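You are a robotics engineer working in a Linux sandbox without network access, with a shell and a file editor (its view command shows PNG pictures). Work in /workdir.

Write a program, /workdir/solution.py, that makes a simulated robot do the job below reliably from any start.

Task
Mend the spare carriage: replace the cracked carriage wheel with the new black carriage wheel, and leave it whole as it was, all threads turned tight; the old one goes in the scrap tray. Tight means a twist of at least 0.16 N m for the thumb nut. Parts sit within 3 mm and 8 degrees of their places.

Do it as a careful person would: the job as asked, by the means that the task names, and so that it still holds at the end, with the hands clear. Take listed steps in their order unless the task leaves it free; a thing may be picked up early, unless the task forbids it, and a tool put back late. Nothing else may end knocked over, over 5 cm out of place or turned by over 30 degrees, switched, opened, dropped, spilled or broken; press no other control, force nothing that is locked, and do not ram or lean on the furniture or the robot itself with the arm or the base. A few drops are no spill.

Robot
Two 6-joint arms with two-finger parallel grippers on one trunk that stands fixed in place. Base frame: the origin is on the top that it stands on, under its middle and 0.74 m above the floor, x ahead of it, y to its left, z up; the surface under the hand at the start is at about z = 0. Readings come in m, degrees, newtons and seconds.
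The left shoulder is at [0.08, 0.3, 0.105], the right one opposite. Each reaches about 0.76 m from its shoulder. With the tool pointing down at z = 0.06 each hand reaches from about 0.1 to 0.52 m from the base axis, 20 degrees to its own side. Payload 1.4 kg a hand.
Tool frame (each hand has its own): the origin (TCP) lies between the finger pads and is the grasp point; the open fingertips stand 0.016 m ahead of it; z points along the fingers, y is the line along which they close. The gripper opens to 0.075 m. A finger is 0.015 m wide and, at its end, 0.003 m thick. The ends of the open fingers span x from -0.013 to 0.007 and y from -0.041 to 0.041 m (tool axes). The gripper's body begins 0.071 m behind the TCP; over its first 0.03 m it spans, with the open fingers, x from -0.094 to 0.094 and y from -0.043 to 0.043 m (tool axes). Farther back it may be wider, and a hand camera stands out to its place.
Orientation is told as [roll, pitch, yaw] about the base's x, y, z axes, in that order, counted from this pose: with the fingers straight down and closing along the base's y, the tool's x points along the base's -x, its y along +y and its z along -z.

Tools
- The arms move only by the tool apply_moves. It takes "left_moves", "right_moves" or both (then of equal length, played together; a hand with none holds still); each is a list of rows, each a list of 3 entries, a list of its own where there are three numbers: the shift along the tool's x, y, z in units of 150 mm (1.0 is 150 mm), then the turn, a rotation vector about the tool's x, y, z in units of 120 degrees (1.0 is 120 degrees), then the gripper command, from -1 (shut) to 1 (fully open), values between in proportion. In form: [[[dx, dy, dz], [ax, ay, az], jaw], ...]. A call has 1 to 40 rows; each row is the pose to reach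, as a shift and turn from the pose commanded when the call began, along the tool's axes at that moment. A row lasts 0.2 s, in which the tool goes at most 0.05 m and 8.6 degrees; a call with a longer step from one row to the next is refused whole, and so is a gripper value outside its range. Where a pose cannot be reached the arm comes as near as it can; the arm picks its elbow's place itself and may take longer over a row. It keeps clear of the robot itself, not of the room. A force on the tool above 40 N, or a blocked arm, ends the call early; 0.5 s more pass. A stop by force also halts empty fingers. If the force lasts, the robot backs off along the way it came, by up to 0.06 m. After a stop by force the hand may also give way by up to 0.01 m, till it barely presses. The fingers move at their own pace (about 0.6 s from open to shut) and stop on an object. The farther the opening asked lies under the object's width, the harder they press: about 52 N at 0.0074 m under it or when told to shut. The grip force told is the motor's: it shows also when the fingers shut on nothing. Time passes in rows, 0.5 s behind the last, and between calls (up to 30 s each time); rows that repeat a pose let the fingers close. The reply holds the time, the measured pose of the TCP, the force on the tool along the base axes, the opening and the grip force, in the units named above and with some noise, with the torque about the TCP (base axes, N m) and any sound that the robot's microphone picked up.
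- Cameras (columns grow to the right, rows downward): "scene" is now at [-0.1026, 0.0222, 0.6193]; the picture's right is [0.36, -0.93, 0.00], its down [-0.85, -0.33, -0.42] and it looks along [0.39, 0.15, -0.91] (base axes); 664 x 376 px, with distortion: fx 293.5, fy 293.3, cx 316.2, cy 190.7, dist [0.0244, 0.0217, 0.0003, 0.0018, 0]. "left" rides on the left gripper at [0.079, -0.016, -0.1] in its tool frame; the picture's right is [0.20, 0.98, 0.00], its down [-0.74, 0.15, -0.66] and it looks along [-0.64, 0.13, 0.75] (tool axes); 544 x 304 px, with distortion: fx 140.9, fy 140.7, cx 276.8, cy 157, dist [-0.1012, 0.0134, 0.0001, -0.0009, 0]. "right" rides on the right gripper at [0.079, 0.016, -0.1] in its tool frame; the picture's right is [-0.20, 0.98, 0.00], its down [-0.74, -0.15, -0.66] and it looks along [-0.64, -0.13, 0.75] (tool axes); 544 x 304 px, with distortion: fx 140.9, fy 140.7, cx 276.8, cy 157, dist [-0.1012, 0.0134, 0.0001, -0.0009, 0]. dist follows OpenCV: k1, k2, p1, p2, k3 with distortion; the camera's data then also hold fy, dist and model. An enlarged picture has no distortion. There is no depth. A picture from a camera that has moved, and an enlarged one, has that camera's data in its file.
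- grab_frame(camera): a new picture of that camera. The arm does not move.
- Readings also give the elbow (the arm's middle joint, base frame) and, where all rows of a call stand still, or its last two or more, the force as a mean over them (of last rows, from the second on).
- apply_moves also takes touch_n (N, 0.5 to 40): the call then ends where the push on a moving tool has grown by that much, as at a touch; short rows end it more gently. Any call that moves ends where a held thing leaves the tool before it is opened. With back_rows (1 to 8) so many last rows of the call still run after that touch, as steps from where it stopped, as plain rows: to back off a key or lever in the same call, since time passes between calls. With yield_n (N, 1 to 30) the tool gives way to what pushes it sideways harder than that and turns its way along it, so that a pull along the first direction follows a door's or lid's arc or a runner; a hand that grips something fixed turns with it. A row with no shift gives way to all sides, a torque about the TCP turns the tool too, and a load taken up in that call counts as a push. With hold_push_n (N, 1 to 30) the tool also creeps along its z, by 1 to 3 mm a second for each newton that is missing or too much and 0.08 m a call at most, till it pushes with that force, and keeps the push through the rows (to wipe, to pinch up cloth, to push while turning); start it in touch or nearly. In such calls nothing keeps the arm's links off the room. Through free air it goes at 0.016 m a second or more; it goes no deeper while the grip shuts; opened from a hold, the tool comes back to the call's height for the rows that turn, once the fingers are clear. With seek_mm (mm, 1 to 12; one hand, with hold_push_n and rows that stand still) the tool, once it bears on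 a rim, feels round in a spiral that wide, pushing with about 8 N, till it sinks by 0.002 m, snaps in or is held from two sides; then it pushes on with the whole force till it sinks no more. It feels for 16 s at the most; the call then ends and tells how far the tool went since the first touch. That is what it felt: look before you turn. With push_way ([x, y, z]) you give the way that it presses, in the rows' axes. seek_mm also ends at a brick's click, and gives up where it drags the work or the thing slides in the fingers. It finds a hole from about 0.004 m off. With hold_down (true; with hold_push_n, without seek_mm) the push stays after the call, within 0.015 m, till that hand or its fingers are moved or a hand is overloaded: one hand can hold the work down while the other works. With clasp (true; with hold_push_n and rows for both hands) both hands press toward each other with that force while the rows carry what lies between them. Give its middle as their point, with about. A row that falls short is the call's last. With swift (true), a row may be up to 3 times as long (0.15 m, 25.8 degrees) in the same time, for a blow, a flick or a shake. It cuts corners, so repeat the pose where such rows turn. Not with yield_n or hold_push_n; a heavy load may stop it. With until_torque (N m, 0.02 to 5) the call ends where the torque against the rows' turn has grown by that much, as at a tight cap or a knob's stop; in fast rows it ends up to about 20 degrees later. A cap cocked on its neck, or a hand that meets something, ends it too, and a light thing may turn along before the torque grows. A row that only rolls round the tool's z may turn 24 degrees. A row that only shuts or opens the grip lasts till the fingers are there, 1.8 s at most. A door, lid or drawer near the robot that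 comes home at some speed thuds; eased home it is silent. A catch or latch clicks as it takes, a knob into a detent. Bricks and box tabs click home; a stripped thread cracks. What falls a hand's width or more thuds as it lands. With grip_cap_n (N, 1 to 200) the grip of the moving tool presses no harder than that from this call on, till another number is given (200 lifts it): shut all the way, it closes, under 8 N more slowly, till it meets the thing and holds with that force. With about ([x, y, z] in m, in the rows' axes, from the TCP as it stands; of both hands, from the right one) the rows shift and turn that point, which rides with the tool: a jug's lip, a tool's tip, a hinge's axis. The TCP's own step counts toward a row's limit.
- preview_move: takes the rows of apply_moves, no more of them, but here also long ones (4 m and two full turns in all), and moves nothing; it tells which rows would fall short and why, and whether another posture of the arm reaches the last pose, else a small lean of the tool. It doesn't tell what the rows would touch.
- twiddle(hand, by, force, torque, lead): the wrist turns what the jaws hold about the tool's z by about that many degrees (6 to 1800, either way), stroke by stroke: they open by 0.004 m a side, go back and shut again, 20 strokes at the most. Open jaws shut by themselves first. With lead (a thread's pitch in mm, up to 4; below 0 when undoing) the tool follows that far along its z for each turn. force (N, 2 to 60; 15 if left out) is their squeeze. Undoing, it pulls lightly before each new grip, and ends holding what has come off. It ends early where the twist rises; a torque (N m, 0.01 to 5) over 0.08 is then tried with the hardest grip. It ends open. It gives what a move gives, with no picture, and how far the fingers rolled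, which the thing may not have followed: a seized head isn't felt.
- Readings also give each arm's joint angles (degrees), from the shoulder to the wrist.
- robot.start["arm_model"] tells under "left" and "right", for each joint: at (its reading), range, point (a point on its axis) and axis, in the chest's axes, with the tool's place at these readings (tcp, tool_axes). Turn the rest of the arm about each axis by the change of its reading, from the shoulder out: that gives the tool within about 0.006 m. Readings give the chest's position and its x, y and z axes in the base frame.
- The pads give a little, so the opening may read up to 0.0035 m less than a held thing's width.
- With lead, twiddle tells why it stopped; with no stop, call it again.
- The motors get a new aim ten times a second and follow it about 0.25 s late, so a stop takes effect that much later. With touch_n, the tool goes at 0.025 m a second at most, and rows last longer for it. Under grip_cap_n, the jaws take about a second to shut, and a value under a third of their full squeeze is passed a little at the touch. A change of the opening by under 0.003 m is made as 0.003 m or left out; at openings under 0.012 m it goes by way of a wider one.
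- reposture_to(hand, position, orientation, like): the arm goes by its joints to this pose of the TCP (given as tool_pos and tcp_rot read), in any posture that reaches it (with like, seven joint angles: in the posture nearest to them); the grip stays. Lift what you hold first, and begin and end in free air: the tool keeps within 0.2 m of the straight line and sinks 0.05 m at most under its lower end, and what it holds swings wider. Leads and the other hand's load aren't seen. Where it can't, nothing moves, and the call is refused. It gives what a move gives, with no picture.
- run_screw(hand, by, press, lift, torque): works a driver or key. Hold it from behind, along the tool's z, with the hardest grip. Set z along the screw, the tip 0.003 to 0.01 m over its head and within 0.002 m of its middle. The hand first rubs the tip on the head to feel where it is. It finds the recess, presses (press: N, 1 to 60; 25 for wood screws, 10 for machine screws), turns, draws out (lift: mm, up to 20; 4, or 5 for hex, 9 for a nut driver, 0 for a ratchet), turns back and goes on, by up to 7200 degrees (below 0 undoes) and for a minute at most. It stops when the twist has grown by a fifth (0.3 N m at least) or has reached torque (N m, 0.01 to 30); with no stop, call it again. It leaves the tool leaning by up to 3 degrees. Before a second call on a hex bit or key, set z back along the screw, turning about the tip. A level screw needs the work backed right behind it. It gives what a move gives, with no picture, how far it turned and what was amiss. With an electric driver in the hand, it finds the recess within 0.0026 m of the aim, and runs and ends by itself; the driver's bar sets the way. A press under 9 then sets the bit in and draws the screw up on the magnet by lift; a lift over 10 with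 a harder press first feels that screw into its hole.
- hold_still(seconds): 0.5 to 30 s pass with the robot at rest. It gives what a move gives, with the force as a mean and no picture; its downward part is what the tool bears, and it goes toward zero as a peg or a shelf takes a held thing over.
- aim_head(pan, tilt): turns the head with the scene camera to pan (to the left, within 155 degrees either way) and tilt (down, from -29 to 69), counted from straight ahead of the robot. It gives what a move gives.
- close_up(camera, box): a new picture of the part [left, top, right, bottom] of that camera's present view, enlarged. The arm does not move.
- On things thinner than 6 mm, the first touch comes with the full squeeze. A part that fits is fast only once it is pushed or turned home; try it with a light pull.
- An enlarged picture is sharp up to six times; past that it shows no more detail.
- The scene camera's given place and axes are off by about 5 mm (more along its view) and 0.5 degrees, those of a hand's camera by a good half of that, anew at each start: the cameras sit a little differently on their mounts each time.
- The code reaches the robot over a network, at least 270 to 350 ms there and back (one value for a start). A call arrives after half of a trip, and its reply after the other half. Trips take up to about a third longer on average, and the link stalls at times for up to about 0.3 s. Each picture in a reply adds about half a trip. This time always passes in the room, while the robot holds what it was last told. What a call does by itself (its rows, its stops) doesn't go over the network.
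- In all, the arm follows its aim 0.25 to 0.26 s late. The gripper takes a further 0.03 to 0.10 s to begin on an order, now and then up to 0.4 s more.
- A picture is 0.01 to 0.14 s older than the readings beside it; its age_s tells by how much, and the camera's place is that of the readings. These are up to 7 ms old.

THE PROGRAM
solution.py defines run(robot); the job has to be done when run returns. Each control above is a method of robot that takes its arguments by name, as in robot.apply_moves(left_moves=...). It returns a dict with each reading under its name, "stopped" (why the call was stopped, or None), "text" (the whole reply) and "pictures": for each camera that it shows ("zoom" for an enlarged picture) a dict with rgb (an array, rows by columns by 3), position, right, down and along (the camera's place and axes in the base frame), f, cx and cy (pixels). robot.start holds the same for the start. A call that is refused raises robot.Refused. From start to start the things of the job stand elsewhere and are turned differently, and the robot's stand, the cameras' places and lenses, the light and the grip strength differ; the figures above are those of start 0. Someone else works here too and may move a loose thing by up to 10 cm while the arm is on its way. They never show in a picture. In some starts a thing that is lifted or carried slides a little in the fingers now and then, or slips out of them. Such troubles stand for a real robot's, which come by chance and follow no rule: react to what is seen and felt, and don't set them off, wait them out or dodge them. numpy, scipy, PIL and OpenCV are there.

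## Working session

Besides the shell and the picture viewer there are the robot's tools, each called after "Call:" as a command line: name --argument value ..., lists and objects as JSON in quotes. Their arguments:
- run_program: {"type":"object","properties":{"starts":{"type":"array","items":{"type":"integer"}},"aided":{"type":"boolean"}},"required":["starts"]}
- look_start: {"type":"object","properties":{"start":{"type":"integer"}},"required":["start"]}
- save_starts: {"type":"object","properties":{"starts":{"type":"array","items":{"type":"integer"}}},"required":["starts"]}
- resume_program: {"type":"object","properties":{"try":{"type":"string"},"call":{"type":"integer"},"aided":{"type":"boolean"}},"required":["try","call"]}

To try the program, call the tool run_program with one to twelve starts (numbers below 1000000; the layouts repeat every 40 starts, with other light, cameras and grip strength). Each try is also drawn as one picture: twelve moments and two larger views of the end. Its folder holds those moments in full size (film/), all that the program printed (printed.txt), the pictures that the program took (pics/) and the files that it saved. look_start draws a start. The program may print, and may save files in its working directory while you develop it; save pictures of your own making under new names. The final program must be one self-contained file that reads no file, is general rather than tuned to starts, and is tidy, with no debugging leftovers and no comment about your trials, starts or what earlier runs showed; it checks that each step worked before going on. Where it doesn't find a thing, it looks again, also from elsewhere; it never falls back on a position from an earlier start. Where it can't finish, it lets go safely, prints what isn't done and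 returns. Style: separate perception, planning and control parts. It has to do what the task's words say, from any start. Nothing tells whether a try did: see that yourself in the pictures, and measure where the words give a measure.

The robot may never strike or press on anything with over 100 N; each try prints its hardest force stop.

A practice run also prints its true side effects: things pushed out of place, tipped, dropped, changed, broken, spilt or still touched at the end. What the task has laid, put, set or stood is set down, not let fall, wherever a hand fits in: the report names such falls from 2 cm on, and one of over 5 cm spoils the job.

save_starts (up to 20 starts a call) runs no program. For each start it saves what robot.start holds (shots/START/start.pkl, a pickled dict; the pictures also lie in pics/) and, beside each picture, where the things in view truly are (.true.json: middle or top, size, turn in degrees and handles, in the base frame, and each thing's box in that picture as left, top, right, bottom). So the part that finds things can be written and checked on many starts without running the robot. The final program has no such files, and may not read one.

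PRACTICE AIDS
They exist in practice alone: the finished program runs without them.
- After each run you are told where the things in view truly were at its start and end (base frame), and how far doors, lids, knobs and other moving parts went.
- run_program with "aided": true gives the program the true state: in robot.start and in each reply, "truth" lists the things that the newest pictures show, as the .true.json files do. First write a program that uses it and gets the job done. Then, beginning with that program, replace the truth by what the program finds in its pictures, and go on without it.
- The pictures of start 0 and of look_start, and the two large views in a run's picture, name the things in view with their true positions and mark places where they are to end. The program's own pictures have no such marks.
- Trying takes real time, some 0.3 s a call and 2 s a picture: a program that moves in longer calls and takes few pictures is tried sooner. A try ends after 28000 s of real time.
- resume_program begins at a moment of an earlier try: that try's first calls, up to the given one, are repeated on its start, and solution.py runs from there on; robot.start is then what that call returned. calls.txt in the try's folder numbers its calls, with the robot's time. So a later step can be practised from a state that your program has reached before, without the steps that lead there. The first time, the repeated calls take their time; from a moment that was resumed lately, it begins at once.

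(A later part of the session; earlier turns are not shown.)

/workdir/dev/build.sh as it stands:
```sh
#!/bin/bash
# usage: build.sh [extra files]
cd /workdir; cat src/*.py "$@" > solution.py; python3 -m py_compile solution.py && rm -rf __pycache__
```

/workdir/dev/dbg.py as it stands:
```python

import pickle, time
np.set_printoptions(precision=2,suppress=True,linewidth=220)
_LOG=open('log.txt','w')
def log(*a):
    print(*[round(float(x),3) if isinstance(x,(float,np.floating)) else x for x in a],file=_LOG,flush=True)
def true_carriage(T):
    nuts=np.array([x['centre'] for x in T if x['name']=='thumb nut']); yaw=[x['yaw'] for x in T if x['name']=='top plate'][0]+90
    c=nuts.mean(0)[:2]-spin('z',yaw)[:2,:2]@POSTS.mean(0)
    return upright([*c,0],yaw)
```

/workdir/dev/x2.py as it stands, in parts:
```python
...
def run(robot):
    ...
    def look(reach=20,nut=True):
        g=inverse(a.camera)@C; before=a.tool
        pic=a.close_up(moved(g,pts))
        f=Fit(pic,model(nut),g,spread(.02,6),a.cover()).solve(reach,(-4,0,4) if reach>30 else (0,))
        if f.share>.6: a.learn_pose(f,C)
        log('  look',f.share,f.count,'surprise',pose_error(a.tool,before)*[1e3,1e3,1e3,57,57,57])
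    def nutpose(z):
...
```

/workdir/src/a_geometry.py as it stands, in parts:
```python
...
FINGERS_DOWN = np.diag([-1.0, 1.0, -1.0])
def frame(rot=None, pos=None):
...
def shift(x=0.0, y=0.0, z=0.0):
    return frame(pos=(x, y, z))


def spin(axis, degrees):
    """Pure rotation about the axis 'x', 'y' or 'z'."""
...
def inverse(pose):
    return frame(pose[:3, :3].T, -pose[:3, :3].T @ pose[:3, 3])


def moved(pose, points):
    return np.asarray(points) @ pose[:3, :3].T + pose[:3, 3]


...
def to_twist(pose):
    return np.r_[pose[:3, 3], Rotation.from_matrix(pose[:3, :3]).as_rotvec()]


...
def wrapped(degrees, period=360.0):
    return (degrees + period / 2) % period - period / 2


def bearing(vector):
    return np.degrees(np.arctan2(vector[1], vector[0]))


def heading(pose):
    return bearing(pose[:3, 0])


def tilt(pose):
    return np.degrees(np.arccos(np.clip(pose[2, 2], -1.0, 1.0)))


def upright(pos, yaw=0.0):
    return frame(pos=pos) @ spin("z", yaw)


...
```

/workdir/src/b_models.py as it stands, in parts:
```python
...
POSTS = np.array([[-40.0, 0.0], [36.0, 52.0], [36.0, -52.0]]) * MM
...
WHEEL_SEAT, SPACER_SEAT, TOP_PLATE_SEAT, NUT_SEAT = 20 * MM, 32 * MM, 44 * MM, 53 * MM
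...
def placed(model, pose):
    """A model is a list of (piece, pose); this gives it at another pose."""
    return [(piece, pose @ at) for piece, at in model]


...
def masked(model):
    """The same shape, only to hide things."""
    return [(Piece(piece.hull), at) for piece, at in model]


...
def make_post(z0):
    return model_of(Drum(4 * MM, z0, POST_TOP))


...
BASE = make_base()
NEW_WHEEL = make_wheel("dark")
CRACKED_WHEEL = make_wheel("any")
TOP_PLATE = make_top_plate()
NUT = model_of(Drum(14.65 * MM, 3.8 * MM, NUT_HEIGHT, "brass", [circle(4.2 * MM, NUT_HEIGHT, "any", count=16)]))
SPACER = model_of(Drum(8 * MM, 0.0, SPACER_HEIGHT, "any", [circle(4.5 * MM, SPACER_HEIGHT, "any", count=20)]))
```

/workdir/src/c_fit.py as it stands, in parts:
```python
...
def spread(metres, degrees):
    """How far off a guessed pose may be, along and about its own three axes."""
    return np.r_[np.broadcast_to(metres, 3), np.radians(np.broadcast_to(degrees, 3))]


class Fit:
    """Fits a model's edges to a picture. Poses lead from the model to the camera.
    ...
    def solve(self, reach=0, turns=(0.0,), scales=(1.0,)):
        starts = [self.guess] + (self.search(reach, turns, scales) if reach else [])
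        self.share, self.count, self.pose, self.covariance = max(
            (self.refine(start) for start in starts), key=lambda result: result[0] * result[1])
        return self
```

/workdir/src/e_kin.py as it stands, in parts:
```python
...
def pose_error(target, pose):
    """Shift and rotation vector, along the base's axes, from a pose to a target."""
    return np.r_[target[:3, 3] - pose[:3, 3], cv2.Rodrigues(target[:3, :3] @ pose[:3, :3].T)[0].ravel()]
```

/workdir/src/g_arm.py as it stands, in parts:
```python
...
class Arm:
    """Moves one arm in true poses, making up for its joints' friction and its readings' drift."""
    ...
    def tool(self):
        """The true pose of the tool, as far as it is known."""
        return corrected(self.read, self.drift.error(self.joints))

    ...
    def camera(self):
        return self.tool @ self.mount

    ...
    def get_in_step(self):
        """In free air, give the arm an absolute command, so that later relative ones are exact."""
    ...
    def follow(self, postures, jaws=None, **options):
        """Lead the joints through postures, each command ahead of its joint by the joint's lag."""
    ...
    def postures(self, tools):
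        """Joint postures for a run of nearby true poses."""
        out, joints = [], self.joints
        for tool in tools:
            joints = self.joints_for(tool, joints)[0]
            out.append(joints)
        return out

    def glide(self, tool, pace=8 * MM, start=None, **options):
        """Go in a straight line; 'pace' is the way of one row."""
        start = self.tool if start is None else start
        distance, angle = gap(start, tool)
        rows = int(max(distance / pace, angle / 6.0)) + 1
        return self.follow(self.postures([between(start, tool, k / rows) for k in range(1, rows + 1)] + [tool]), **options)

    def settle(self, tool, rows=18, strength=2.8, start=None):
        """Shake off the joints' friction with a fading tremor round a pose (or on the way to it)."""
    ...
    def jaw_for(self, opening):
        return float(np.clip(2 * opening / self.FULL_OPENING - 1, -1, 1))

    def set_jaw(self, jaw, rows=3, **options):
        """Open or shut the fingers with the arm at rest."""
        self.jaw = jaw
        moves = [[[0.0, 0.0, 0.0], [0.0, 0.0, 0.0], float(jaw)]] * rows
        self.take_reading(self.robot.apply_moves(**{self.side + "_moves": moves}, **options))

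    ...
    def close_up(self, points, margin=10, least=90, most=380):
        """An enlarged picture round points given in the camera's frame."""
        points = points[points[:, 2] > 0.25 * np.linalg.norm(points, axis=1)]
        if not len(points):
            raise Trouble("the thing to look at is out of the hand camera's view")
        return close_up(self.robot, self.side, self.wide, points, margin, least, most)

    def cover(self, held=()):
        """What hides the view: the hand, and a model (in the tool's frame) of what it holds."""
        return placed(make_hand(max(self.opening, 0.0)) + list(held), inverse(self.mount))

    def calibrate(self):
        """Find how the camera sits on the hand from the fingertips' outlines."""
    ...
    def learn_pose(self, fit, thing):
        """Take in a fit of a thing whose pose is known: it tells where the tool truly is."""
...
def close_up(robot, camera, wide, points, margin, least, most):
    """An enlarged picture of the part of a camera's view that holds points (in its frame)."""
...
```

```bash
cd /workdir && grep -v "look\|nut" runs/008_start0/log.txt | cut -c1-230 | awk 'NR<14 || NR>60' ; ls runs/008_start0 runs/008_start0/pics | head -40; cat shots/0/pics/000_scene.true.json | head -c 3000
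```

```text
sync e: [0.0, 0.02, -0.01]
right_opening: 0.0749
right_gripper_force: 0.1
right_joint angles: [0.6, 25.8, 0.0, 73.7, 81.6, 89.5, -0.3]
right_elbow: [0.195, -0.299, 0.3429]
chest position: [-0.0001, 0.0001, 0.105]
chest axes: [[1.0, 0.0, 0.0], [0.0, 1.0, 0.0], [0.0, 0.0, 1.0]]
head pan, tilt: [21.2, 65.4] True
cal True [-1.62 -0.9  -1.71  0.98 -1.89 -0.21]
hover t 10.9 err [-2.13 -1.26 -3.21 -0.83  0.24  0.16] F [2.7 3.2 0.4] T [ 0.04 -0.01  0.03] o 45.9 0.1 None 
down t 13.5 err [-0.38 -0.63 -1.12  0.05  0.35 -0.5 ] F [-0.4 -0.1  2.1] T [-0.07  0.04 -0.01] o 45.9 0.1 None 
settled t 18.8 err [-1.2  -1.44 -2.04 -0.18  0.34  0.13] F [-0.5 -1.5 -0.8] T [ 0.03  0.01 -0.03] o 45.9 0.1 None 
--- 0 shut t 21.2 err [-1.08 -0.53 -2.14  0.12  0.38  0.28] F [-0.1 -0.5  0. ] T [-0.05  0.05  0.02] o 29.4 52.4 None 
--- 16 shut t 238.8 err [ 0.16 -0.61  0.4  -0.13  0.04 -0.63] F [3.7 3.5 0.4] T [-0.05  0.03  0.08] o 27.1 51.4 None 
turned t 242.9 err [-0.39  0.64  1.05  0.02  0.11 -0.24] F [-0.1 -0.3  2.4] T [ 0.1  -0.11 -0.09] o 27.1 52.5 None 
back t 248.2 err [-1.56 -3.42 -2.92 -0.62  0.64  0.17] F [3.7 4.4 1.1] T [0.05 0.   0.06] o 45.9 0.0 None 
--- 17 shut t 254.1 err [ 1.01  1.46 -0.28  0.38  0.05  0.08] F [2.1 0.6 1.5] T [-0.07  0.01  0.01] o 27.1 51.4 None 
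turned t 258.0 err [-0.19  1.47  0.72  0.51  0.22 -0.44] F [2.3 0.7 4.2] T [-0.05  0.27 -0.08] o 27.1 52.2 None 
back t 263.1 err [-2.34 -2.5  -2.59 -0.72  0.52  0.34] F [2.8 4.  0.3] T [0.04 0.01 0.08] o 45.9 0.1 None 
--- 18 shut t 266.1 err [-2.36  0.23 -2.9  -0.03  0.52 -0.27] F [ 1.2  4.7 -0.7] T [-0.05 -0.08  0.07] o 27.1 51.8 None 
turned t 270.2 err [-0.33 -2.56 -2.11 -0.98  0.07 -0.13] F [-0.6 -1.8  0.1] T [ 0.14 -0.38 -0.1 ] o 27.1 52.1 None 
back t 275.4 err [ 0.77 -0.68 -0.82 -0.22  0.24  0.03] F [3.7 3.5 0.6] T [0.05 0.01 0.01] o 46.2 0.0 None 
--- 19 shut t 281.3 err [-0.75  1.17 -1.52  0.27  0.37  0.09] F [0.2 0.4 0.2] T [0.04 0.09 0.02] o 27.1 51.9 None 
turned t 285.3 err [-0.12 -0.63 -0.29 -0.19  0.3  -0.3 ] F [-0.5 -0.4  1.5] T [ 0.07 -0.06 -0.09] o 27.1 52.8 None 
back t 290.4 err [-1.84 -2.24 -2.93 -0.53  0.62 -0.03] F [4.1 3.7 0.1] T [ 0.03 -0.03  0.05] o 45.9 0.0 None 
--- 20 shut t 293.2 err [-1.43  0.42 -3.6   0.06  0.52 -0.45] F [ 2.3  4.6 -0.7] T [-0.07  0.06  0.06] o 27.1 51.7 None 
turned t 297.3 err [-0.43 -1.74 -2.44 -0.68  0.18 -0.31] F [-1.2 -2.2  0.5] T [ 0.17 -0.28 -0.08] o 27.1 51.8 None 
back t 302.6 err [ 1.55 -0.35 -0.64 -0.12  0.05  0.24] F [2.9 3.8 0.6] T [ 0.07 -0.01  0.08] o 46.2 0.0 None 
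--- 21 shut t 308.5 err [-0.66  1.59 -1.    0.36  0.36  0.01] F [-0.9  0.4  0.4] T [ 0.04  0.01 -0.01] o 27.1 51.6 None 
turned t 312.3 err [-0.22 -0.52  0.15 -0.09  0.3  -0.3 ] F [-0.5 -2.4 -0.6] T [-0.02  0.1  -0.06] o 27.1 52.3 None 
back t 317.4 err [-2.79 -3.11 -3.96 -0.84  0.82  0.31] F [4.4 3.6 0.3] T [ 0.03 -0.03  0.04] o 45.9 0.0 None 
--- 22 shut t 319.8 err [-1.8   0.49 -4.1   0.08  0.7  -0.64] F [2.5 2.7 0.1] T [0.02 0.07 0.06] o 27.1 52.2 None 
turned t 324.0 err [-0.24 -2.33 -3.03 -0.79  0.27 -0.4 ] F [-0.4 -2.2  0. ] T [ 0.21 -0.23 -0.07] o 27.1 51.9 None 
back t 329.1 err [-0.3   0.1  -1.55 -0.32  0.13  0.09] F [3.  3.9 0.1] T [0.05 0.02 0.02] o 46.2 0.0 None 
--- 23 shut t 335.1 err [-1.79  1.59 -1.97  0.37  0.23  0.07] F [0.1 0.4 0.7] T [0.   0.09 0.  ] o 27.1 51.5 None 
turned t 339.0 err [-0.13 -1.7  -0.67 -0.69  0.27 -0.39] F [-0.4 -1.   0.6] T [ 0.16 -0.17 -0.05] o 27.1 51.4 None 
back t 344.2 err [-2.46 -2.68 -3.   -0.63  0.62  0.33] F [4.5 4.3 1.5] T [0.01 0.   0.05] o 45.9 0.1 None 
--- 24 shut t 346.6 err [-2.77  0.21 -2.44  0.07  0.59 -0.41] F [1.1 2.5 0.3] T [-0.03  0.03  0.07] o 27.1 51.8 None 
turned t 350.7 err [-0.7  -2.15 -0.64 -0.59  0.2   0.08] F [ 0.4 -0.8  0. ] T [-0.02 -0.09 -0.06] o 27.1 51.8 None 
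back t 355.8 err [-1.73 -2.26 -3.08 -0.83  0.39 -0.01] F [3.2 3.9 1.6] T [0.06 0.   0.08] o 46.2 0.1 None 
--- 25 shut t 361.8 err [-0.71  1.27 -1.24  0.27  0.31 -0.07] F [ 0.9 -0.1  0.6] T [0.05 0.06 0.  ] o 27.1 52.2 None 
turned t 365.7 err [-0.49 -1.23 -0.24 -0.49  0.2  -0.02] F [-0.6 -0.6 -0.9] T [-0.01 -0.02 -0.06] o 27.1 52.4 None 
back t 370.9 err [-1.47 -2.84 -3.34 -0.73  0.6   0.  ] F [2.9 2.9 0.6] T [ 0.06 -0.03  0.02] o 45.9 0.1 None 
--- 26 shut t 373.9 err [-0.93 -0.53 -3.57 -0.03  0.39 -0.66] F [2.3 4.2 0.7] T [-0.02 -0.03  0.05] o 27.1 52.0 None 
turned t 378.0 err [-0.48 -0.44 -0.45 -0.29  0.2  -0.02] F [ 0.6 -2.2 -0.5] T [-0.01 -0.06 -0.02] o 27.1 51.8 None 
back t 383.1 err [-1.57 -2.46 -3.53 -0.44  0.51  0.14] F [3.6 3.1 0.8] T [ 0.04 -0.01  0.06] o 46.2 0.0 None 
--- 27 shut t 388.9 err [ 0.3   1.14 -0.32  0.37  0.13  0.04] F [1.  0.3 0.7] T [-0.01  0.01  0.  ] o 27.1 52.0 None 
turned t 392.9 err [-0.15  0.67  0.42 -0.08 -0.08 -0.09] F [0.2 0.2 1.9] T [-0.03 -0.01 -0.06] o 27.1 51.9 None 
back t 398.0 err [-0.89 -3.02 -2.68 -0.54  0.5   0.02] F [3.3 3.4 0.4] T [0.07 0.04 0.06] o 45.9 0.0 None 
--- 28 shut t 400.3 err [-0.87 -0.39 -2.55  0.13  0.5  -0.59] F [3.4 5.4 1.2] T [-0.01  0.04  0.  ] o 27.1 52.0 None 
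turned t 404.4 err [-0.27 -0.34 -0.52 -0.49  0.1   0.06] F [ 0.  -1.6 -1.7] T [ 0.03 -0.05 -0.06] o 27.1 52.1 None 
back t 409.6 err [-1.3  -2.61 -2.8  -0.55  0.7   0.01] F [3.1 4.4 1. ] T [0.07 0.02 0.05] o 46.2 0.1 None 
--- 29 shut t 415.5 err [-0.09  1.45 -0.66  0.35  0.2  -0.03] F [0.5 1.3 0.2] T [0.07 0.03 0.  ] o 27.1 52.3 None 
turned t 419.4 err [-0.26  0.37  0.15 -0.39  0.2  -0.02] F [0.3 0.6 0.1] T [-0.04 -0.08 -0.04] o 27.1 51.9 None 
back t 424.6 err [-1.41 -2.72 -3.33 -0.55  0.69  0.11] F [3.5 4.8 0.3] T [0.05 0.   0.04] o 45.9 0.0 None 
runs/008_start0:
calls.txt
film
film.png
log.txt
pics
printed.txt
solution.py

runs/008_start0/pics:
000_left.json
000_left.png
000_right.json
000_right.png
000_scene.json
000_scene.png
002_zoom.json
002_zoom.png
006_zoom.json
006_zoom.png
008_zoom.json
008_zoom.png
011_zoom.json
011_zoom.png
013_zoom.json
013_zoom.png
016_zoom.json
016_zoom.png
017_zoom.json
017_zoom.png
021_zoom.json
021_zoom.png
025_zoom.json
025_zoom.png
026_zoom.json
026_zoom.png
031_zoom.json
031_zoom.png
035_zoom.json
035_zoom.png
{"time_s": 0.0, "things": [{"name": "wheel spacer", "centre": [0.32, -0.07, 0.014], "size": [0.016, 0.016, 0.012], "yaw": -90.0, "tilt": 0, "foot_top_z": [0.008, 0.02]}, {"name": "wheel spacer", "centre": [0.32, -0.07, 0.038], "size": [0.016, 0.016, 0.012], "yaw": -90.0, "tilt": 0, "foot_top_z": [0.032, 0.044]}, {"name": "black carriage wheel", "centre": [0.244, -0.195, 0.006], "size": [0.037, 0.037, 0.012], "yaw": 102.0, "tilt": 0, "foot_top_z": [0.0, 0.012], "box": [452, 197, 471, 213]}, {"name": "wheel spacer", "centre": [0.396, -0.018, 0.014], "size": [0.016, 0.016, 0.012], "yaw": -90.0, "tilt": 0, "foot_top_z": [0.008, 0.02]}, {"name": "wheel spacer", "centre": [0.396, -0.018, 0.038], "size": [0.016, 0.016, 0.012], "yaw":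 -90.0, "tilt": 0, "foot_top_z": [0.032, 0.044]}, {"name": "black carriage wheel", "centre": [0.396, -0.018, 0.026], "size": [0.037, 0.037, 0.012], "yaw": -90.0, "tilt": 0, "foot_top_z": [0.02, 0.032], "box": [396, 119, 410, 132]}, {"name": "black carriage wheel", "centre": [0.396, -0.122, 0.026], "size": [0.037, 0.037, 0.012], "yaw": -90.0, "tilt": 0, "foot_top_z": [0.02, 0.032], "box": [437, 135, 453, 145]}, {"name": "top plate", "centre": [0.358, -0.07, 0.058], "size": [0.134, 0.106, 0.028], "yaw": -90.0, "tilt": 0, "foot_top_z": [0.044, 0.072], "box": [398, 113, 457, 159]}, {"name": "thumb nut", "centre": [0.32, -0.07, 0.06], "size": [0.03, 0.03, 0.014], "yaw": -90.0, "tilt": 0, "foot_top_z": [0.053, 0.067], "box": [414, 141, 429, 155]}, {"name": "thumb nut", "centre": [0.396, -0.018, 0.06], "size": [0.03, 0.03, 0.014], "yaw": -90.0, "tilt": 0, "foot_top_z": [0.053, 0.067], "box": [401, 109, 414, 122]}, {"name": "thumb nut", "centre": [0.396, -0.122, 0.06], "size": [0.03, 0.03, 0.014], "yaw": -90.0, "tilt": 0, "foot_top_z": [0.053, 0.067], "box": [444, 122, 459, 135]}, {"name": "cracked carriage wheel", "centre": [0.32, -0.07, 0.026], "size": [0.037, 0.037, 0.012], "yaw": -90.0, "tilt": 0, "foot_top_z": [0.02, 0.032], "box": [409, 150, 425, 163]}, {"name": "scrap tray", "top": [0.383, 0.191, 0.004], "size": [0.116, 0.096], "yaw": -100.0}, {"name": "scrap tray", "centre": [0.383, 0.191, 0.015], "size": [0.13, 0.11, 0.03], "yaw": -100.0, "tilt": 0, "foot_top_z": [0.0, 0.03], "box": [291, 81, 354, 134]}, {"name": "carriage plate", "centre": [0.36, -0.07, 0.032], "size": [0.15, 0.124, 0.064], "yaw": -90.0, "tilt": 0, "foot_top_z": [0.0, 0.065], "box": [382, 113, 454, 177]}, {"name": "work gloves", "centre": [0.654, 0.428, 0.013], "size": [0.27, 0.161, 0.026], "yaw": -80.0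, "tilt": 0, "foot_top_z": [0.0, 0.026], "box": [239, -1, 322, 42]}]}
```

View /workdir/start0/pics/000_scene.png

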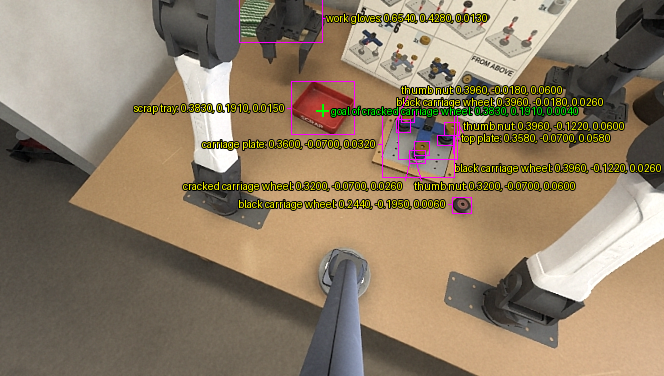

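```bash
cd /workdir && cat runs/008_start0/printed.txt | cut -c1-400 | tail -20; head -30 runs/008_start0/log.txt | cut -c1-200
cat > dev/common.py <<'EOF'

def grip_pose(point,yaw,lean,depth):
    return upright(point,yaw)@spin('y',-lean)@frame(FINGERS_DOWN)@shift(z=-depth)
def extra(a):
    t=a.reply['text']; return t[t.find('head pan')+28:].replace('\n',' | ')
class Exp:
    def __init__(s,robot):
        s.C=C=true_carriage(robot.start['truth']); side='left' if C[1,3]>0 else 'right'
        s.a=a=Arm(robot,side); a.get_in_step(); s.robot=robot
        log('cal',a.calibrate(),to_twist(inverse(a.read_mount)@a.mount)*1e3)
        s.pts=np.array([[x,y,0.008] for x in (-.062,.062) for y in (-.075,.075)]+[[*p,.067] for p in POSTS])
        s.nut='on'; s.held=[]
    def model(s):
        m=list(BASE)
        for i,p in enumerate(POSTS):
            m+=placed(masked(CRACKED_WHEEL) if i==0 else NEW_WHEEL,shift(*p,WHEEL_SEAT))+placed(masked(SPACER),shift(*p,SPACER_SEAT))
        m+=placed(TOP_PLATE,shift(z=TOP_PLATE_SEAT))
        for i,p in enumerate(POSTS):
            if i or s.nut=='on': m+=placed(NUT,shift(*p,NUT_SEAT))
            elif s.nut=='mask': m+=placed(masked(NUT),shift(*p,NUT_SEAT+.003))
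            else: m+=placed(make_post(.052),shift(*p))
        return m
    def look(s,reach=20):
        a=s.a; g=inverse(a.camera)@s.C; before=a.tool
        pic=a.close_up(moved(g,s.pts))
        f=Fit(pic,s.model(),g,spread(.02,6),a.cover(s.held)).solve(reach,(-4,0,4) if reach>30 else (0,))
        if f.share>.6: a.learn_pose(f,s.C)
        log('  look',f.share,f.count,'surprise',pose_error(a.tool,before)*[1e3,1e3,1e3,57,57,57])
    def part(s,model,W,doubt=spread(.004,(3,3,.01)),reach=24):
        a=s.a; g=inverse(a.camera)@W
        pic=a.close_up(moved(g,model[0][0].hull))
        f=Fit(pic,model,g,doubt,a.cover()).solve(reach)
        N=a.camera@f.pose
        log('  part',f.share,f.count,(inverse(W)@N)[:3,3]*1e3,'z',N[2,3]*1e3,'tilt',tilt(N))
        return N
    def state(s,tag,target):
        a=s.a
        log(tag,'t',a.reply['time_s'],'err',pose_error(a.tool,target)*[1e3,1e3,1e3,57,57,57],'F',a.force,'T',a.torque,'o',a.opening*1e3,a.squeeze,a.stopped,extra(a))
EOF
cat > dev/x3.py <<'EOF'

def run(robot):
    e=Exp(robot); a=e.a; C=e.C
    P=moved(C,[*POSTS[0],0.0614]); az=bearing(P[:2]-a.chain.foot); lean=10; depth=0.0096
    G=lambda yaw,dz=0: grip_pose(P+[0,0,dz],az+yaw,lean,depth)
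    a.glide(shift(z=.02)@a.tool,.02); a.glide(G(0,.05),.03); e.look(70); a.glide(G(0,.04)); e.look()
    a.jaw=a.jaw_for(.046); a.glide(G(-20,.025)); e.look()
    a.glide(G(-20,0),.005); e.look(); a.settle(G(-20)); e.state('settled',G(-20))
    a.set_jaw(-1,1); e.state('shut',G(-20))
    def step(y):
        a.follow(a.postures([G(y)]*3)); e.state(f'y {y}',G(y))
    for y in list(range(-18,0,2))+list(range(0,41,8)): step(y)
    for y in list(range(32,-16,-8))+list(range(-10,-70,-3)):
        step(y)
        if abs(a.torque[2])>1.3: break
    a.set_jaw(a.jaw_for(.046),1); e.state('open',G(y)); a.glide(G(y,.04))
EOF
dev/build.sh dev/dbg.py dev/common.py dev/x3.py
```

```text
sync e: [0.0, 0.02, -0.01]
right_opening: 0.0749
right_gripper_force: 0.1
right_joint angles: [0.6, 25.8, 0.0, 73.7, 81.6, 89.5, -0.3]
right_elbow: [0.195, -0.299, 0.3429]
chest position: [-0.0001, 0.0001, 0.105]
chest axes: [[1.0, 0.0, 0.0], [0.0, 1.0, 0.0], [0.0, 0.0, 1.0]]
head pan, tilt: [21.2, 65.4] True
cal True [-1.62 -0.9  -1.71  0.98 -1.89 -0.21]
  look 0.972 412 surprise [-3.18 -5.72 -0.39 -1.33  1.23 -5.62]
  look 0.979 422 surprise [ 1.75 -1.24 -0.41 -0.09 -0.01 -0.13]
  look 0.965 300 surprise [ 0.44  0.96 -0.48 -0.15 -0.11  0.01]
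hover t 10.9 err [-2.13 -1.26 -3.21 -0.83  0.24  0.16] F [2.7 3.2 0.4] T [ 0.04 -0.01  0.03] o 45.9 0.1 None 
down t 13.5 err [-0.38 -0.63 -1.12  0.05  0.35 -0.5 ] F [-0.4 -0.1  2.1] T [-0.07  0.04 -0.01] o 45.9 0.1 None 
  look 0.96 262 surprise [ 0.02 -0.48  0.57 -0.03 -0.02  0.07]
settled t 18.8 err [-1.2  -1.44 -2.04 -0.18  0.34  0.13] F [-0.5 -1.5 -0.8] T [ 0.03  0.01 -0.03] o 45.9 0.1 None 
  look 0.951 255 surprise [ 0.11 -0.29 -0.29  0.01  0.02  0.  ]
  nut 0.903 56 [-0.06  0.02 53.39] tilt 0.628
--- 0 shut t 21.2 err [-1.08 -0.53 -2.14  0.12  0.38  0.28] F [-0.1 -0.5  0. ] T [-0.05  0.05  0.02] o 29.4 52.4 None 
turned t 25.1 err [ 0.22  2.64 -0.85  0.37  0.02 -0.25] F [-1.8 -1.2 -0.2] T [ 0.11 -0.1  -0.07] o 26.7 52.7 None 
  look 0.899 231 surprise [-0.43 -0.69  0.3  -0.02  0.09 -0.4 ]
back t 30.7 err [-1.83 -2.15 -3.49 -0.66  0.56  0.08] F [3.3 3.7 0.2] T [ 0.04 -0.01  0.05] o 45.5 0.1 None 
  look 0.947 198 surprise [-0.01  0.74 -0.53  0.1  -0.06 -0.32]
  nut 0.952 59 [-0.04  0.21 53.35] tilt 0.612
--- 1 shut t 36.6 err [-0.24  0.81 -3.48  0.32  0.45  0.21] F [-0.3 -1.   0.1] T [0.06 0.1  0.03] o 29.0 51.7 None 
turned t 40.5 err [-0.13  1.57 -0.61  0.13  0.07 -0.11] F [-1.5 -1.6  0.1] T [ 0.03 -0.06 -0.07] o 27.1 52.3 None 
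  look 0.89 226 surprise [-0.06  0.09  0.14 -0.02  0.04 -0.14]
back t 46.5 err [-2.47 -3.49 -2.94 -0.71  0.63 -0.03] F [ 2.4  3.5 -0.5] T [ 0.07 -0.02  0.03] o 45.9 0.2 None 
  look 0.962 203 surprise [ 0.06  0.49 -0.41  0.06 -0.08 -0.25]
  nut 0.903 56 [ 0.27 -0.32 53.6 ] tilt 1.005
```

Call:
run_program --starts '[0]' --aided true

```text
start 0: the program ran to its end; ended at 84 s after 56 calls; force stops 0; side effects: none; picture: runs/009_start0/film.png
truly, at the start (base frame, m): wheel spacer middle [0.32, -0.07, 0.014], turned -90.0 degrees; wheel spacer middle [0.32, -0.07, 0.038], turned -90.0 degrees; black carriage wheel middle [0.244, -0.195, 0.006], turned 102.0 degrees; wheel spacer middle [0.396, -0.018, 0.014], turned -90.0 degrees; wheel spacer middle [0.396, -0.018, 0.038], turned -90.0 degrees; black carriage wheel middle [0.396, -0.018, 0.026], turned -90.0 degrees; black carriage wheel middle [0.396, -0.122, 0.026], turned -90.0 degrees; top plate middle [0.358, -0.07, 0.058], turned -90.0 degrees; thumb nut middle [0.32, -0.07, 0.06], turned -90.0 degrees; thumb nut middle [0.396, -0.018, 0.06], turned -90.0 degrees; thumb nut middle [0.396, -0.122, 0.06], turned -90.0 degrees; cracked carriage wheel middle [0.32, -0.07, 0.026], turned -90.0 degrees; scrap tray top [0.383, 0.191, 0.004], turned -100.0 degrees; scrap tray middle [0.383, 0.191, 0.015], turned -100.0 degrees; carriage plate middle [0.36, -0.07, 0.032], turned -90.0 degrees; work gloves middle [0.654, 0.428, 0.013], turned -80.0 degrees
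truly, at the end (base frame, m): wheel spacer middle [0.32, -0.069, 0.038], turned -91.0 degrees; black carriage wheel middle [0.244, -0.195, 0.006], turned 102.0 degrees; wheel spacer middle [0.397, -0.019, 0.014], turned -91.0 degrees; wheel spacer middle [0.397, -0.019, 0.038], turned -91.0 degrees; black carriage wheel middle [0.397, -0.019, 0.026], turned -91.0 degrees; wheel spacer middle [0.396, -0.123, 0.014], turned -90.0 degrees; wheel spacer middle [0.396, -0.123, 0.038], turned -90.0 degrees; black carriage wheel middle [0.396, -0.123, 0.026], turned -90.0 degrees; top plate middle [0.358, -0.07, 0.058], turned -91.0 degrees; thumb nut middle [0.32, -0.07, 0.06], turned -91.0 degrees; thumb nut middle [0.397, -0.019, 0.06], turned -91.0 degrees; thumb nut middle [0.395, -0.123, 0.06], turned -91.0 degrees; cracked carriage wheel middle [0.32, -0.069, 0.026], turned -91.0 degrees; scrap tray top [0.383, 0.191, 0.004], turned -100.0 degrees; carriage plate middle [0.36, -0.07, 0.032], turned -91.0 degrees; scrap tray middle [0.383, 0.191, 0.015], turned -100.0 degrees
```

```bash
cd /workdir && cut -c1-260 runs/009_start0/log.txt
```

```text
cal True [-1.58 -0.94 -1.67  0.86 -2.11 -0.06]
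  look 0.972 412 surprise [-3.19 -5.75 -0.37 -1.32  1.24 -5.6 ]
  look 0.979 421 surprise [ 2.11 -1.05  0.27 -0.02 -0.12 -0.08]
  look 0.958 322 surprise [-0.65  0.96 -1.02 -0.1   0.05 -0.02]
  look 0.936 294 surprise [ 0.05 -0.26  0.56 -0.05 -0.06  0.02]
settled t 18.1 err [-1.17 -1.17 -2.28 -0.15  0.35  0.14] F [ 0.5 -0.7 -0.3] T [ 0.03  0.01 -0.02] o 45.9 0.1 None 
shut t 19.3 err [-1.87 -0.64 -0.68  0.11  0.47 -0.01] F [-1.3 -1.5  0.4] T [ 0.21 -0.07 -0.02] o 27.1 52.0 None 
y -18 t 20.8 err [-2.18  0.34 -0.98  0.02  0.45 -1.12] F [-5.  -3.7 -0.2] T [ 0.2   0.13 -0.26] o 27.1 52.7 None 
y -16 t 22.3 err [-2.22  0.88 -0.77  0.2   0.58 -1.68] F [-5.1 -4.9 -0.1] T [ 0.04 -0.1  -0.35] o 27.1 51.9 None 
y -14 t 23.7 err [-2.28  0.58 -0.55  0.2   0.63 -1.68] F [-3.9 -3.9 -1.6] T [ 0.07 -0.07 -0.37] o 27.1 51.9 None 
y -12 t 25.2 err [-2.13  0.37 -0.43  0.11  0.63 -1.6 ] F [-3.  -2.5 -1.7] T [ 0.04 -0.01 -0.38] o 27.1 51.6 None 
y -10 t 26.7 err [-2.08  0.38 -0.22  0.25  0.65 -1.89] F [-1.1 -2.1 -0.7] T [ 0.01 -0.03 -0.38] o 27.1 51.9 None 
y -8 t 28.2 err [-1.92  0.22 -0.21  0.31  0.64 -1.39] F [-1.4 -2.1 -2.3] T [-0.03  0.02 -0.33] o 27.1 51.7 None 
y -6 t 29.6 err [-1.66 -0.2  -0.3   0.08  0.52 -1.34] F [-1.2 -1.4 -1.3] T [ 0.05  0.11 -0.31] o 27.1 51.7 None 
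y -4 t 31.1 err [-1.69 -0.05 -0.38  0.22  0.57 -0.93] F [-2.2 -1.8 -1.6] T [-0.02  0.03 -0.25] o 27.1 51.8 None 
y -2 t 32.7 err [-1.62 -0.16 -0.37  0.08  0.48 -1.07] F [-3.2 -4.2 -2.1] T [ 0.05  0.03 -0.24] o 27.1 51.8 None 
y 0 t 34.1 err [-1.54 -0.08 -0.37  0.15  0.46 -1.07] F [-1.7 -2.2 -0.5] T [-0.04  0.05 -0.21] o 27.1 52.1 None 
y 8 t 35.6 err [-1.38 -0.35 -0.62  0.    0.31 -0.24] F [-3.4 -4.3 -0.9] T [ 0.06  0.05 -0.11] o 27.1 51.9 None 
y 16 t 37.0 err [-0.98 -0.58 -0.67 -0.11  0.24  0.  ] F [-2.6 -5.3  0.5] T [ 0.13  0.04 -0.07] o 27.1 51.4 None 
y 24 t 38.5 err [-0.04 -0.59 -0.43 -0.14  0.24  0.07] F [-2.4 -4.6  0.2] T [ 0.12  0.02 -0.07] o 27.1 51.9 None 
y 32 t 40.0 err [ 0.47 -0.58  0.08 -0.09 -0.   -0.1 ] F [ 2.5 -0.4 -0.6] T [ 0.04  0.05 -0.06] o 27.1 51.8 None 
y 40 t 41.4 err [ 0.72 -0.55 -0.   -0.04 -0.02 -0.03] F [ 2.2  0.7 -0.5] T [ 0.02 -0.03 -0.11] o 27.1 52.5 None 
y 32 t 43.1 err [ 1.91 -2.88 -0.22 -0.23 -0.17 -0.24] F [4.  3.6 2. ] T [0.01 0.23 0.05] o 27.1 51.5 None 
y 24 t 44.6 err [-0.12 -0.82 -0.05 -0.24 -0.03  0.41] F [ 3.2 -0.2  1. ] T [0.25 0.33 0.1 ] o 27.1 51.8 None 
y 16 t 46.2 err [ 0.26 -2.38 -0.17 -0.33  0.04 -0.05] F [-0.8 -0.4 -2.4] T [0.05 0.11 0.06] o 27.1 52.5 None 
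y 8 t 47.7 err [-0.24 -2.08 -0.21 -0.32  0.2   0.  ] F [-2.4 -1.3 -3.3] T [0.06 0.1  0.11] o 27.1 52.4 None 
y 0 t 49.2 err [-0.87 -1.22 -0.26 -0.24  0.22  0.53] F [-0.6 -0.2 -3.6] T [0.04 0.21 0.16] o 27.1 51.9 None 
y -8 t 50.7 err [-1.18 -0.89 -0.2  -0.27  0.37  1.17] F [-2.2 -2.3 -4.3] T [0.24 0.15 0.28] o 27.1 52.2 None 
y -10 t 52.1 err [-1.05 -0.76 -0.32 -0.2   0.39  0.99] F [ 2.   1.3 -2.1] T [0.12 0.2  0.32] o 27.1 52.6 None 
y -13 t 53.6 err [-1.3  -0.64 -0.44 -0.21  0.34  1.59] F [2.2 1.9 1. ] T [0.08 0.13 0.29] o 27.1 51.7 None 
y -16 t 55.1 err [-1.45 -0.59 -0.47 -0.14  0.34  1.81] F [3.9 3.5 2. ] T [-0.06  0.23  0.35] o 27.1 51.7 None 
y -19 t 56.8 err [-1.28 -0.33 -0.5  -0.15  0.28  1.71] F [1.  1.1 0. ] T [-0.01  0.18  0.37] o 27.1 51.4 None 
y -22 t 58.3 err [-1.51 -0.09 -0.42 -0.17  0.22  1.91] F [ 3.   3.1 -0.4] T [0.01 0.11 0.36] o 27.1 52.1 None 
y -25 t 59.7 err [-1.27 -0.18 -0.34 -0.18  0.2   3.7 ] F [ 1.1  1.1 -1.7] T [-0.07  0.08  0.71] o 27.1 52.2 None 
y -28 t 61.2 err [-1.53 -0.26 -0.24 -0.31  0.23  5.38] F [ 2.1  2.4 -1.2] T [-0.01 -0.04  0.98] o 27.1 52.3 None 
y -31 t 62.7 err [-2.06 -0.35 -0.55 -0.36  0.29  5.88] F [ 2.4  2.6 -0.1] T [ 0.1  -0.06  1.01] o 27.4 52.2 None 
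y -34 t 64.4 err [-2.98 -0.44 -0.35 -0.28  0.56  5.12] F [3.4 2.6 0. ] T [ 0.08 -0.08  0.82] o 28.1 51.6 None 
y -37 t 65.8 err [-3.96 -0.17 -0.48 -0.29  0.5   4.63] F [3.8 4.2 1.1] T [0.03 0.   0.82] o 28.4 51.7 None 
y -40 t 67.3 err [-4.75  0.27 -0.49 -0.23  0.65  4.35] F [-1.8 -0.9 -4.1] T [ 0.02 -0.02  0.73] o 28.7 51.9 None 
y -43 t 68.8 err [-4.11  0.76 -0.52  0.05  0.7   3.21] F [-1.9  0.6 -4.1] T [0.05 0.06 0.6 ] o 29.0 51.8 None 
y -46 t 70.3 err [-3.38  0.8  -0.56  0.04  0.61  2.32] F [-2.8 -1.5 -4.7] T [0.01 0.06 0.42] o 29.0 52.0 None 
y -49 t 71.8 err [-2.74  1.1  -0.4   0.03  0.43  1.93] F [-2.1 -1.1 -4.9] T [0.13 0.06 0.38] o 28.7 52.0 None 
y -52 t 73.2 err [-1.71  1.3  -0.23  0.22  0.44  1.47] F [-0.8 -0.4 -5. ] T [ 0.   -0.02  0.28] o 28.7 51.7 None 
y -55 t 74.7 err [-1.14  1.49 -0.36  0.19  0.24  0.78] F [ 0.7  2.3 -2.1] T [0.03 0.05 0.21] o 28.1 52.2 None 
y -58 t 76.1 err [-0.78  1.47 -0.49  0.26  0.13  0.11] F [ 0.4  2.5 -1.5] T [-0.04  0.06  0.09] o 27.7 52.3 None 
y -61 t 77.6 err [ 0.11  1.14 -0.22  0.1  -0.05 -0.99] F [ 1.1  1.7 -3.7] T [-0.04  0.09 -0.1 ] o 27.1 51.9 None 
y -64 t 79.2 err [-0.06  0.71 -0.32 -0.01 -0.06  0.79] F [ 1.   1.8 -1.9] T [0.08 0.08 0.23] o 27.1 51.7 None 
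y -67 t 80.7 err [ 0.22  0.69 -0.73 -0.04 -0.1   1.88] F [ 2.3  1.5 -1.2] T [0.08 0.07 0.4 ] o 26.7 51.9 None 
open t 81.9 err [-1.21 -2.01 -0.5  -0.5   0.35 -0.31] F [ 1.1  2.2 -1.5] T [0.07 0.02 0.01] o 45.5 0.1 None 
```

```bash
cd /workdir
cat dev/mont.py; python3 dev/mont.py 3 0.8 $(for i in 1 2 3 4 5 6 7 8 9 10 11 12; do echo shots/$i/pics/000_scene.png; done)
```

```text
import cv2,numpy as np,sys
def mont(files,cols=2,out='/tmp/m.png',scale=1.0):
    ims=[cv2.imread(x) if isinstance(x,str) else x for x in files]
    if scale!=1: ims=[cv2.resize(i,None,fx=scale,fy=scale,interpolation=cv2.INTER_AREA if scale<1 else cv2.INTER_CUBIC) for i in ims]
    h=max(i.shape[0] for i in ims);w=max(i.shape[1] for i in ims)
    rows=-(-len(ims)//cols)
    M=np.zeros((rows*h,cols*w,3),np.uint8)
    for k,i in enumerate(ims):
        M[k//cols*h:k//cols*h+i.shape[0],k%cols*w:k%cols*w+i.shape[1]]=i
        if isinstance(files[k],str): cv2.putText(M,files[k].split('/')[-1][:12],(k%cols*w+3,k//cols*h+12),0,0.4,(0,255,0),1)
    cv2.imwrite(out,M)
if __name__=='__main__':
    mont(sys.argv[3:],int(sys.argv[1]),scale=float(sys.argv[2]))
```

View /tmp/m.png

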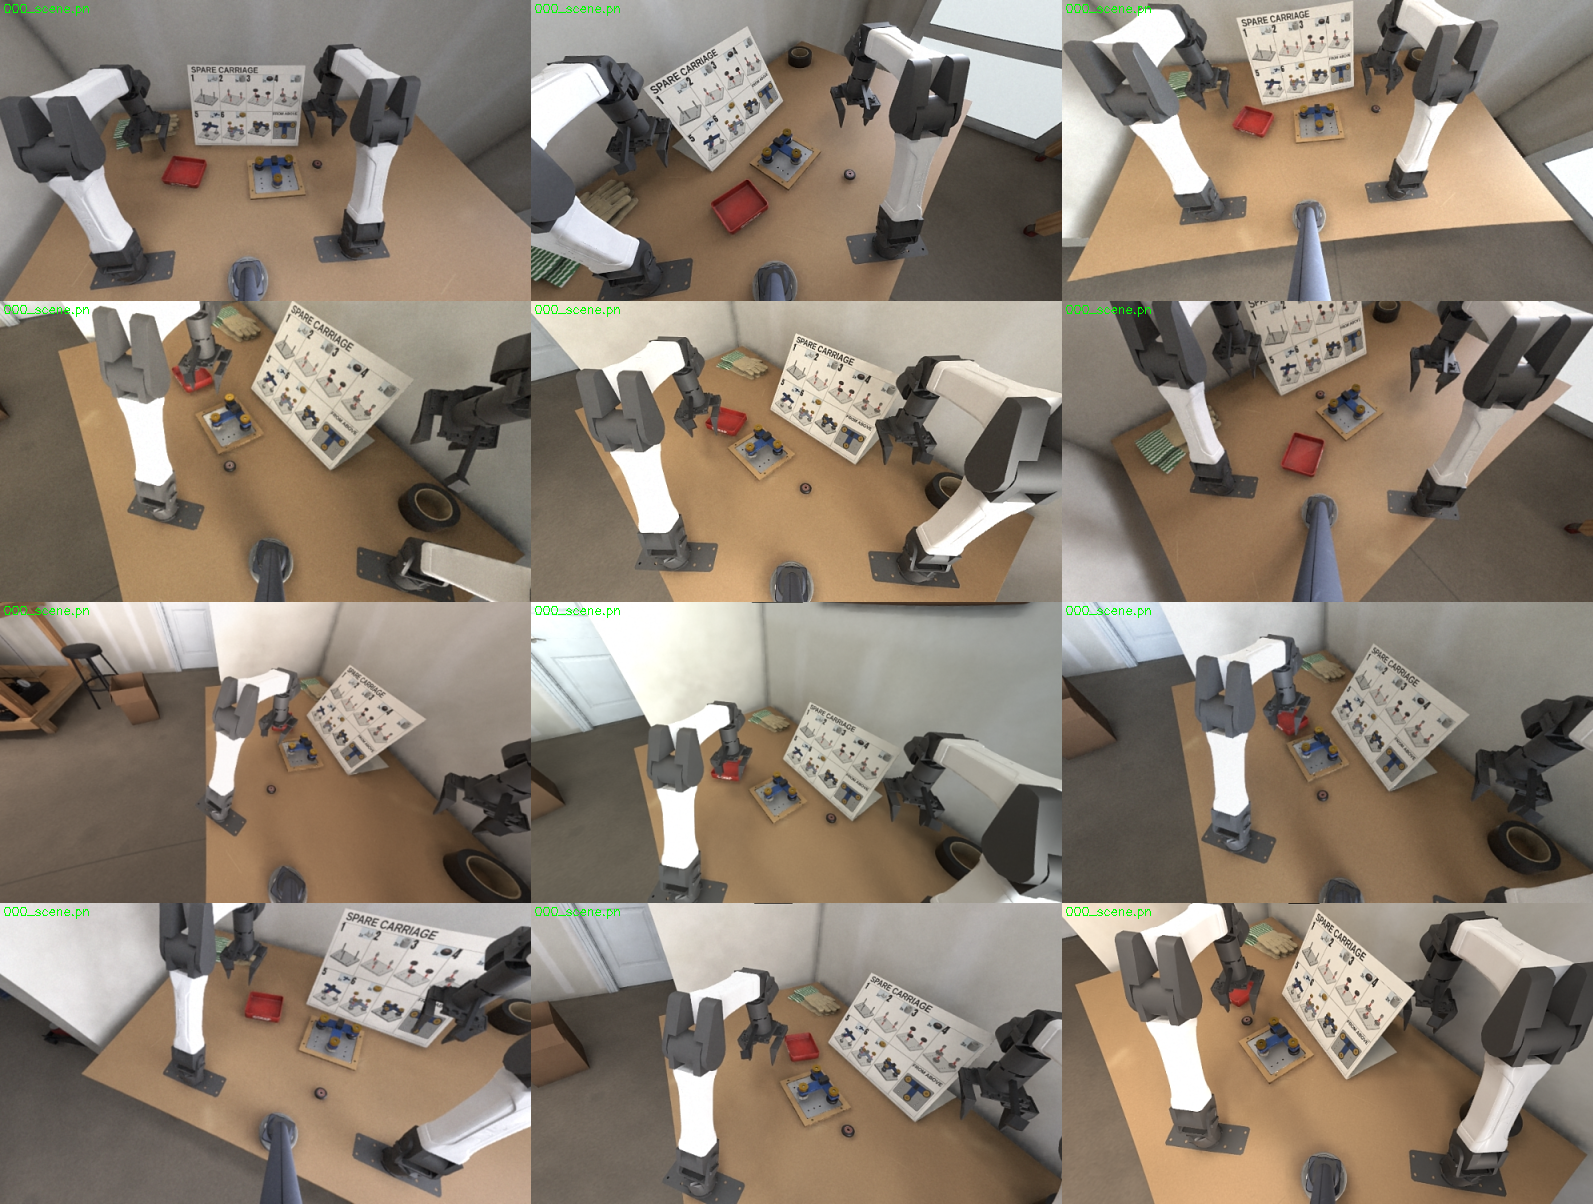

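```bash
cd /workdir && cat > dev/x4.py <<'EOF'

def run(robot):
    e=Exp(robot); a=e.a; C=e.C
    P=moved(C,[*POSTS[0],0.0614]); az=bearing(P[:2]-a.chain.foot); lean=10; depth=0.0096
    G=lambda yaw,dz=0,dx=0,dy=0: grip_pose(P+[dx,dy,dz],az+yaw,lean,depth)
    OPEN=a.jaw_for(.046); S=60
    a.glide(shift(z=.02)@a.tool,.02); a.glide(G(0,.05),.03); e.look(70); a.glide(G(0,.04)); e.look()
    a.jaw=OPEN; a.glide(G(-S,.025)); e.look()
    a.glide(G(-S,0),.005); e.look(); a.settle(G(-S)); e.state('settled',G(-S))
    e.nut='mask'; dz=0; N=C@shift(*POSTS[0],NUT_SEAT); rise=1.25e-3*2*S/360
    for k in range(19):
        a.set_jaw(-1,1)
        a.follow(a.postures([G(y,dz+rise*(y+S)/2/S) for y in np.linspace(-S,S,17)[1:]]+[G(S,dz+rise)])); dz+=rise; e.state(f'{k} turned',G(S,dz))
        a.set_jaw(OPEN,1)
        a.follow(a.postures([G(y,dz) for y in np.linspace(S,-S,17)[1:]])); a.settle(G(-S,dz),10)
        if k%4==3 or k>15:
            e.look(0); N=e.part(NUT,C@shift(*POSTS[0],NUT_SEAT+dz))
    dz=N[2,3]-NUT_SEAT-.0004
    a.follow(a.postures([G(y,dz) for y in np.linspace(-S,0,9)[1:]])); a.settle(G(0,dz)); e.look(0); a.settle(G(0,dz)); e.state('pre',G(0,dz))
    a.set_jaw(-1,1); e.state('shut',G(0,dz)); N=e.part(NUT,N); H=inverse(a.tool)@N; log('H',to_twist(H@inverse(inverse(G(0,dz))@upright(N[:3,3],heading(C))))*1e3)
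    a.glide(G(0,dz+.015),.002); e.state('lift',G(0,dz+.015))
    e.nut='off'; e.held=placed(NUT,H)
    N=e.part(NUT,a.tool@H); H=inverse(a.tool)@N; e.look(0)
    a.glide(G(0,dz+.03,-.02,0.03),.005); e.look(0); a.close_up(moved(inverse(a.camera)@C,[[*POSTS[0],.06]]),margin=25)
    def aim(z,dx=0,dy=0): return upright([*(P[:2]+[dx,dy]),z],heading(N))@inverse(H)
    def report(tag):
        n=a.tool@H; log(tag,'nut at',(n[:3,3]-[*P[:2],0])*1e3,'tilt',tilt(n),'F',a.force,a.stopped,extra(a))
    for mode,dx,dy in [('plain',0,0),('plain',0,.0015),('plain',0,.003),('plain',0.003,0),('trem',0,0),('trem',0,.0015),('trem',0,.003),('trem',.003,0),('trem',-.003,0),('trem',0,0)]:
        log('-----',mode,dx,dy)
        a.glide(aim(.070,dx,dy),.003); a.settle(aim(.070,dx,dy)); e.look(0); N=e.part(NUT,a.tool@H); H=inverse(a.tool)@N; e.held=placed(NUT,H)
        a.settle(aim(.069,dx,dy),14); report('hover')
        if mode=='plain':
            a.glide(aim(.063,dx,dy),.001); report('63'); a.glide(aim(.057,dx,dy),.001,start=aim(.063,dx,dy)); report('57')
        else:
            a.settle(aim(.057,dx,dy),30,start=aim(.069,dx,dy)); report('57')
        e.part(NUT,a.tool@H)
    e.nut='mask'; dz=.0065
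    a.set_jaw(OPEN,1); N=e.part(NUT,C@shift(*POSTS[0],NUT_SEAT+dz)); e.held=[]
    a.follow(a.postures([G(y,dz) for y in np.linspace(0,S,9)[1:]])); a.settle(G(S,dz),10)
    for k in range(22):
        a.set_jaw(-1,1)
        ok=a.follow(a.postures([G(y,dz-.001-rise*(S-y)/2/S) for y in np.linspace(S,-S,17)[1:]]+[G(-S,dz-.001-rise)]),until_torque=0.2); dz-=rise; e.state(f'{k} turned',G(-S,dz))
        if not ok: break
        a.set_jaw(OPEN,1)
        a.follow(a.postures([G(y,dz) for y in np.linspace(-S,S,17)[1:]])); a.settle(G(S,dz),10)
        if k%3==0:
            e.look(0); N=e.part(NUT,C@shift(*POSTS[0],NUT_SEAT+dz)); dz=N[2,3]-NUT_SEAT-.0004
    log(a.reply['text'])
    y=wrapped(bearing(-a.tool[:2,0])-az); log('yaw',y)
    a.set_jaw(-1,3); e.state('still',G(y,dz))
    a.set_jaw(OPEN,3); e.state('open',G(y,dz)); a.get_in_step(); e.state('sync',G(y,dz)); a.glide(G(y,.04)); e.state('up',G(y,.04))
EOF
dev/build.sh dev/dbg.py dev/common.py dev/x4.py
```

```text
(no output)
```

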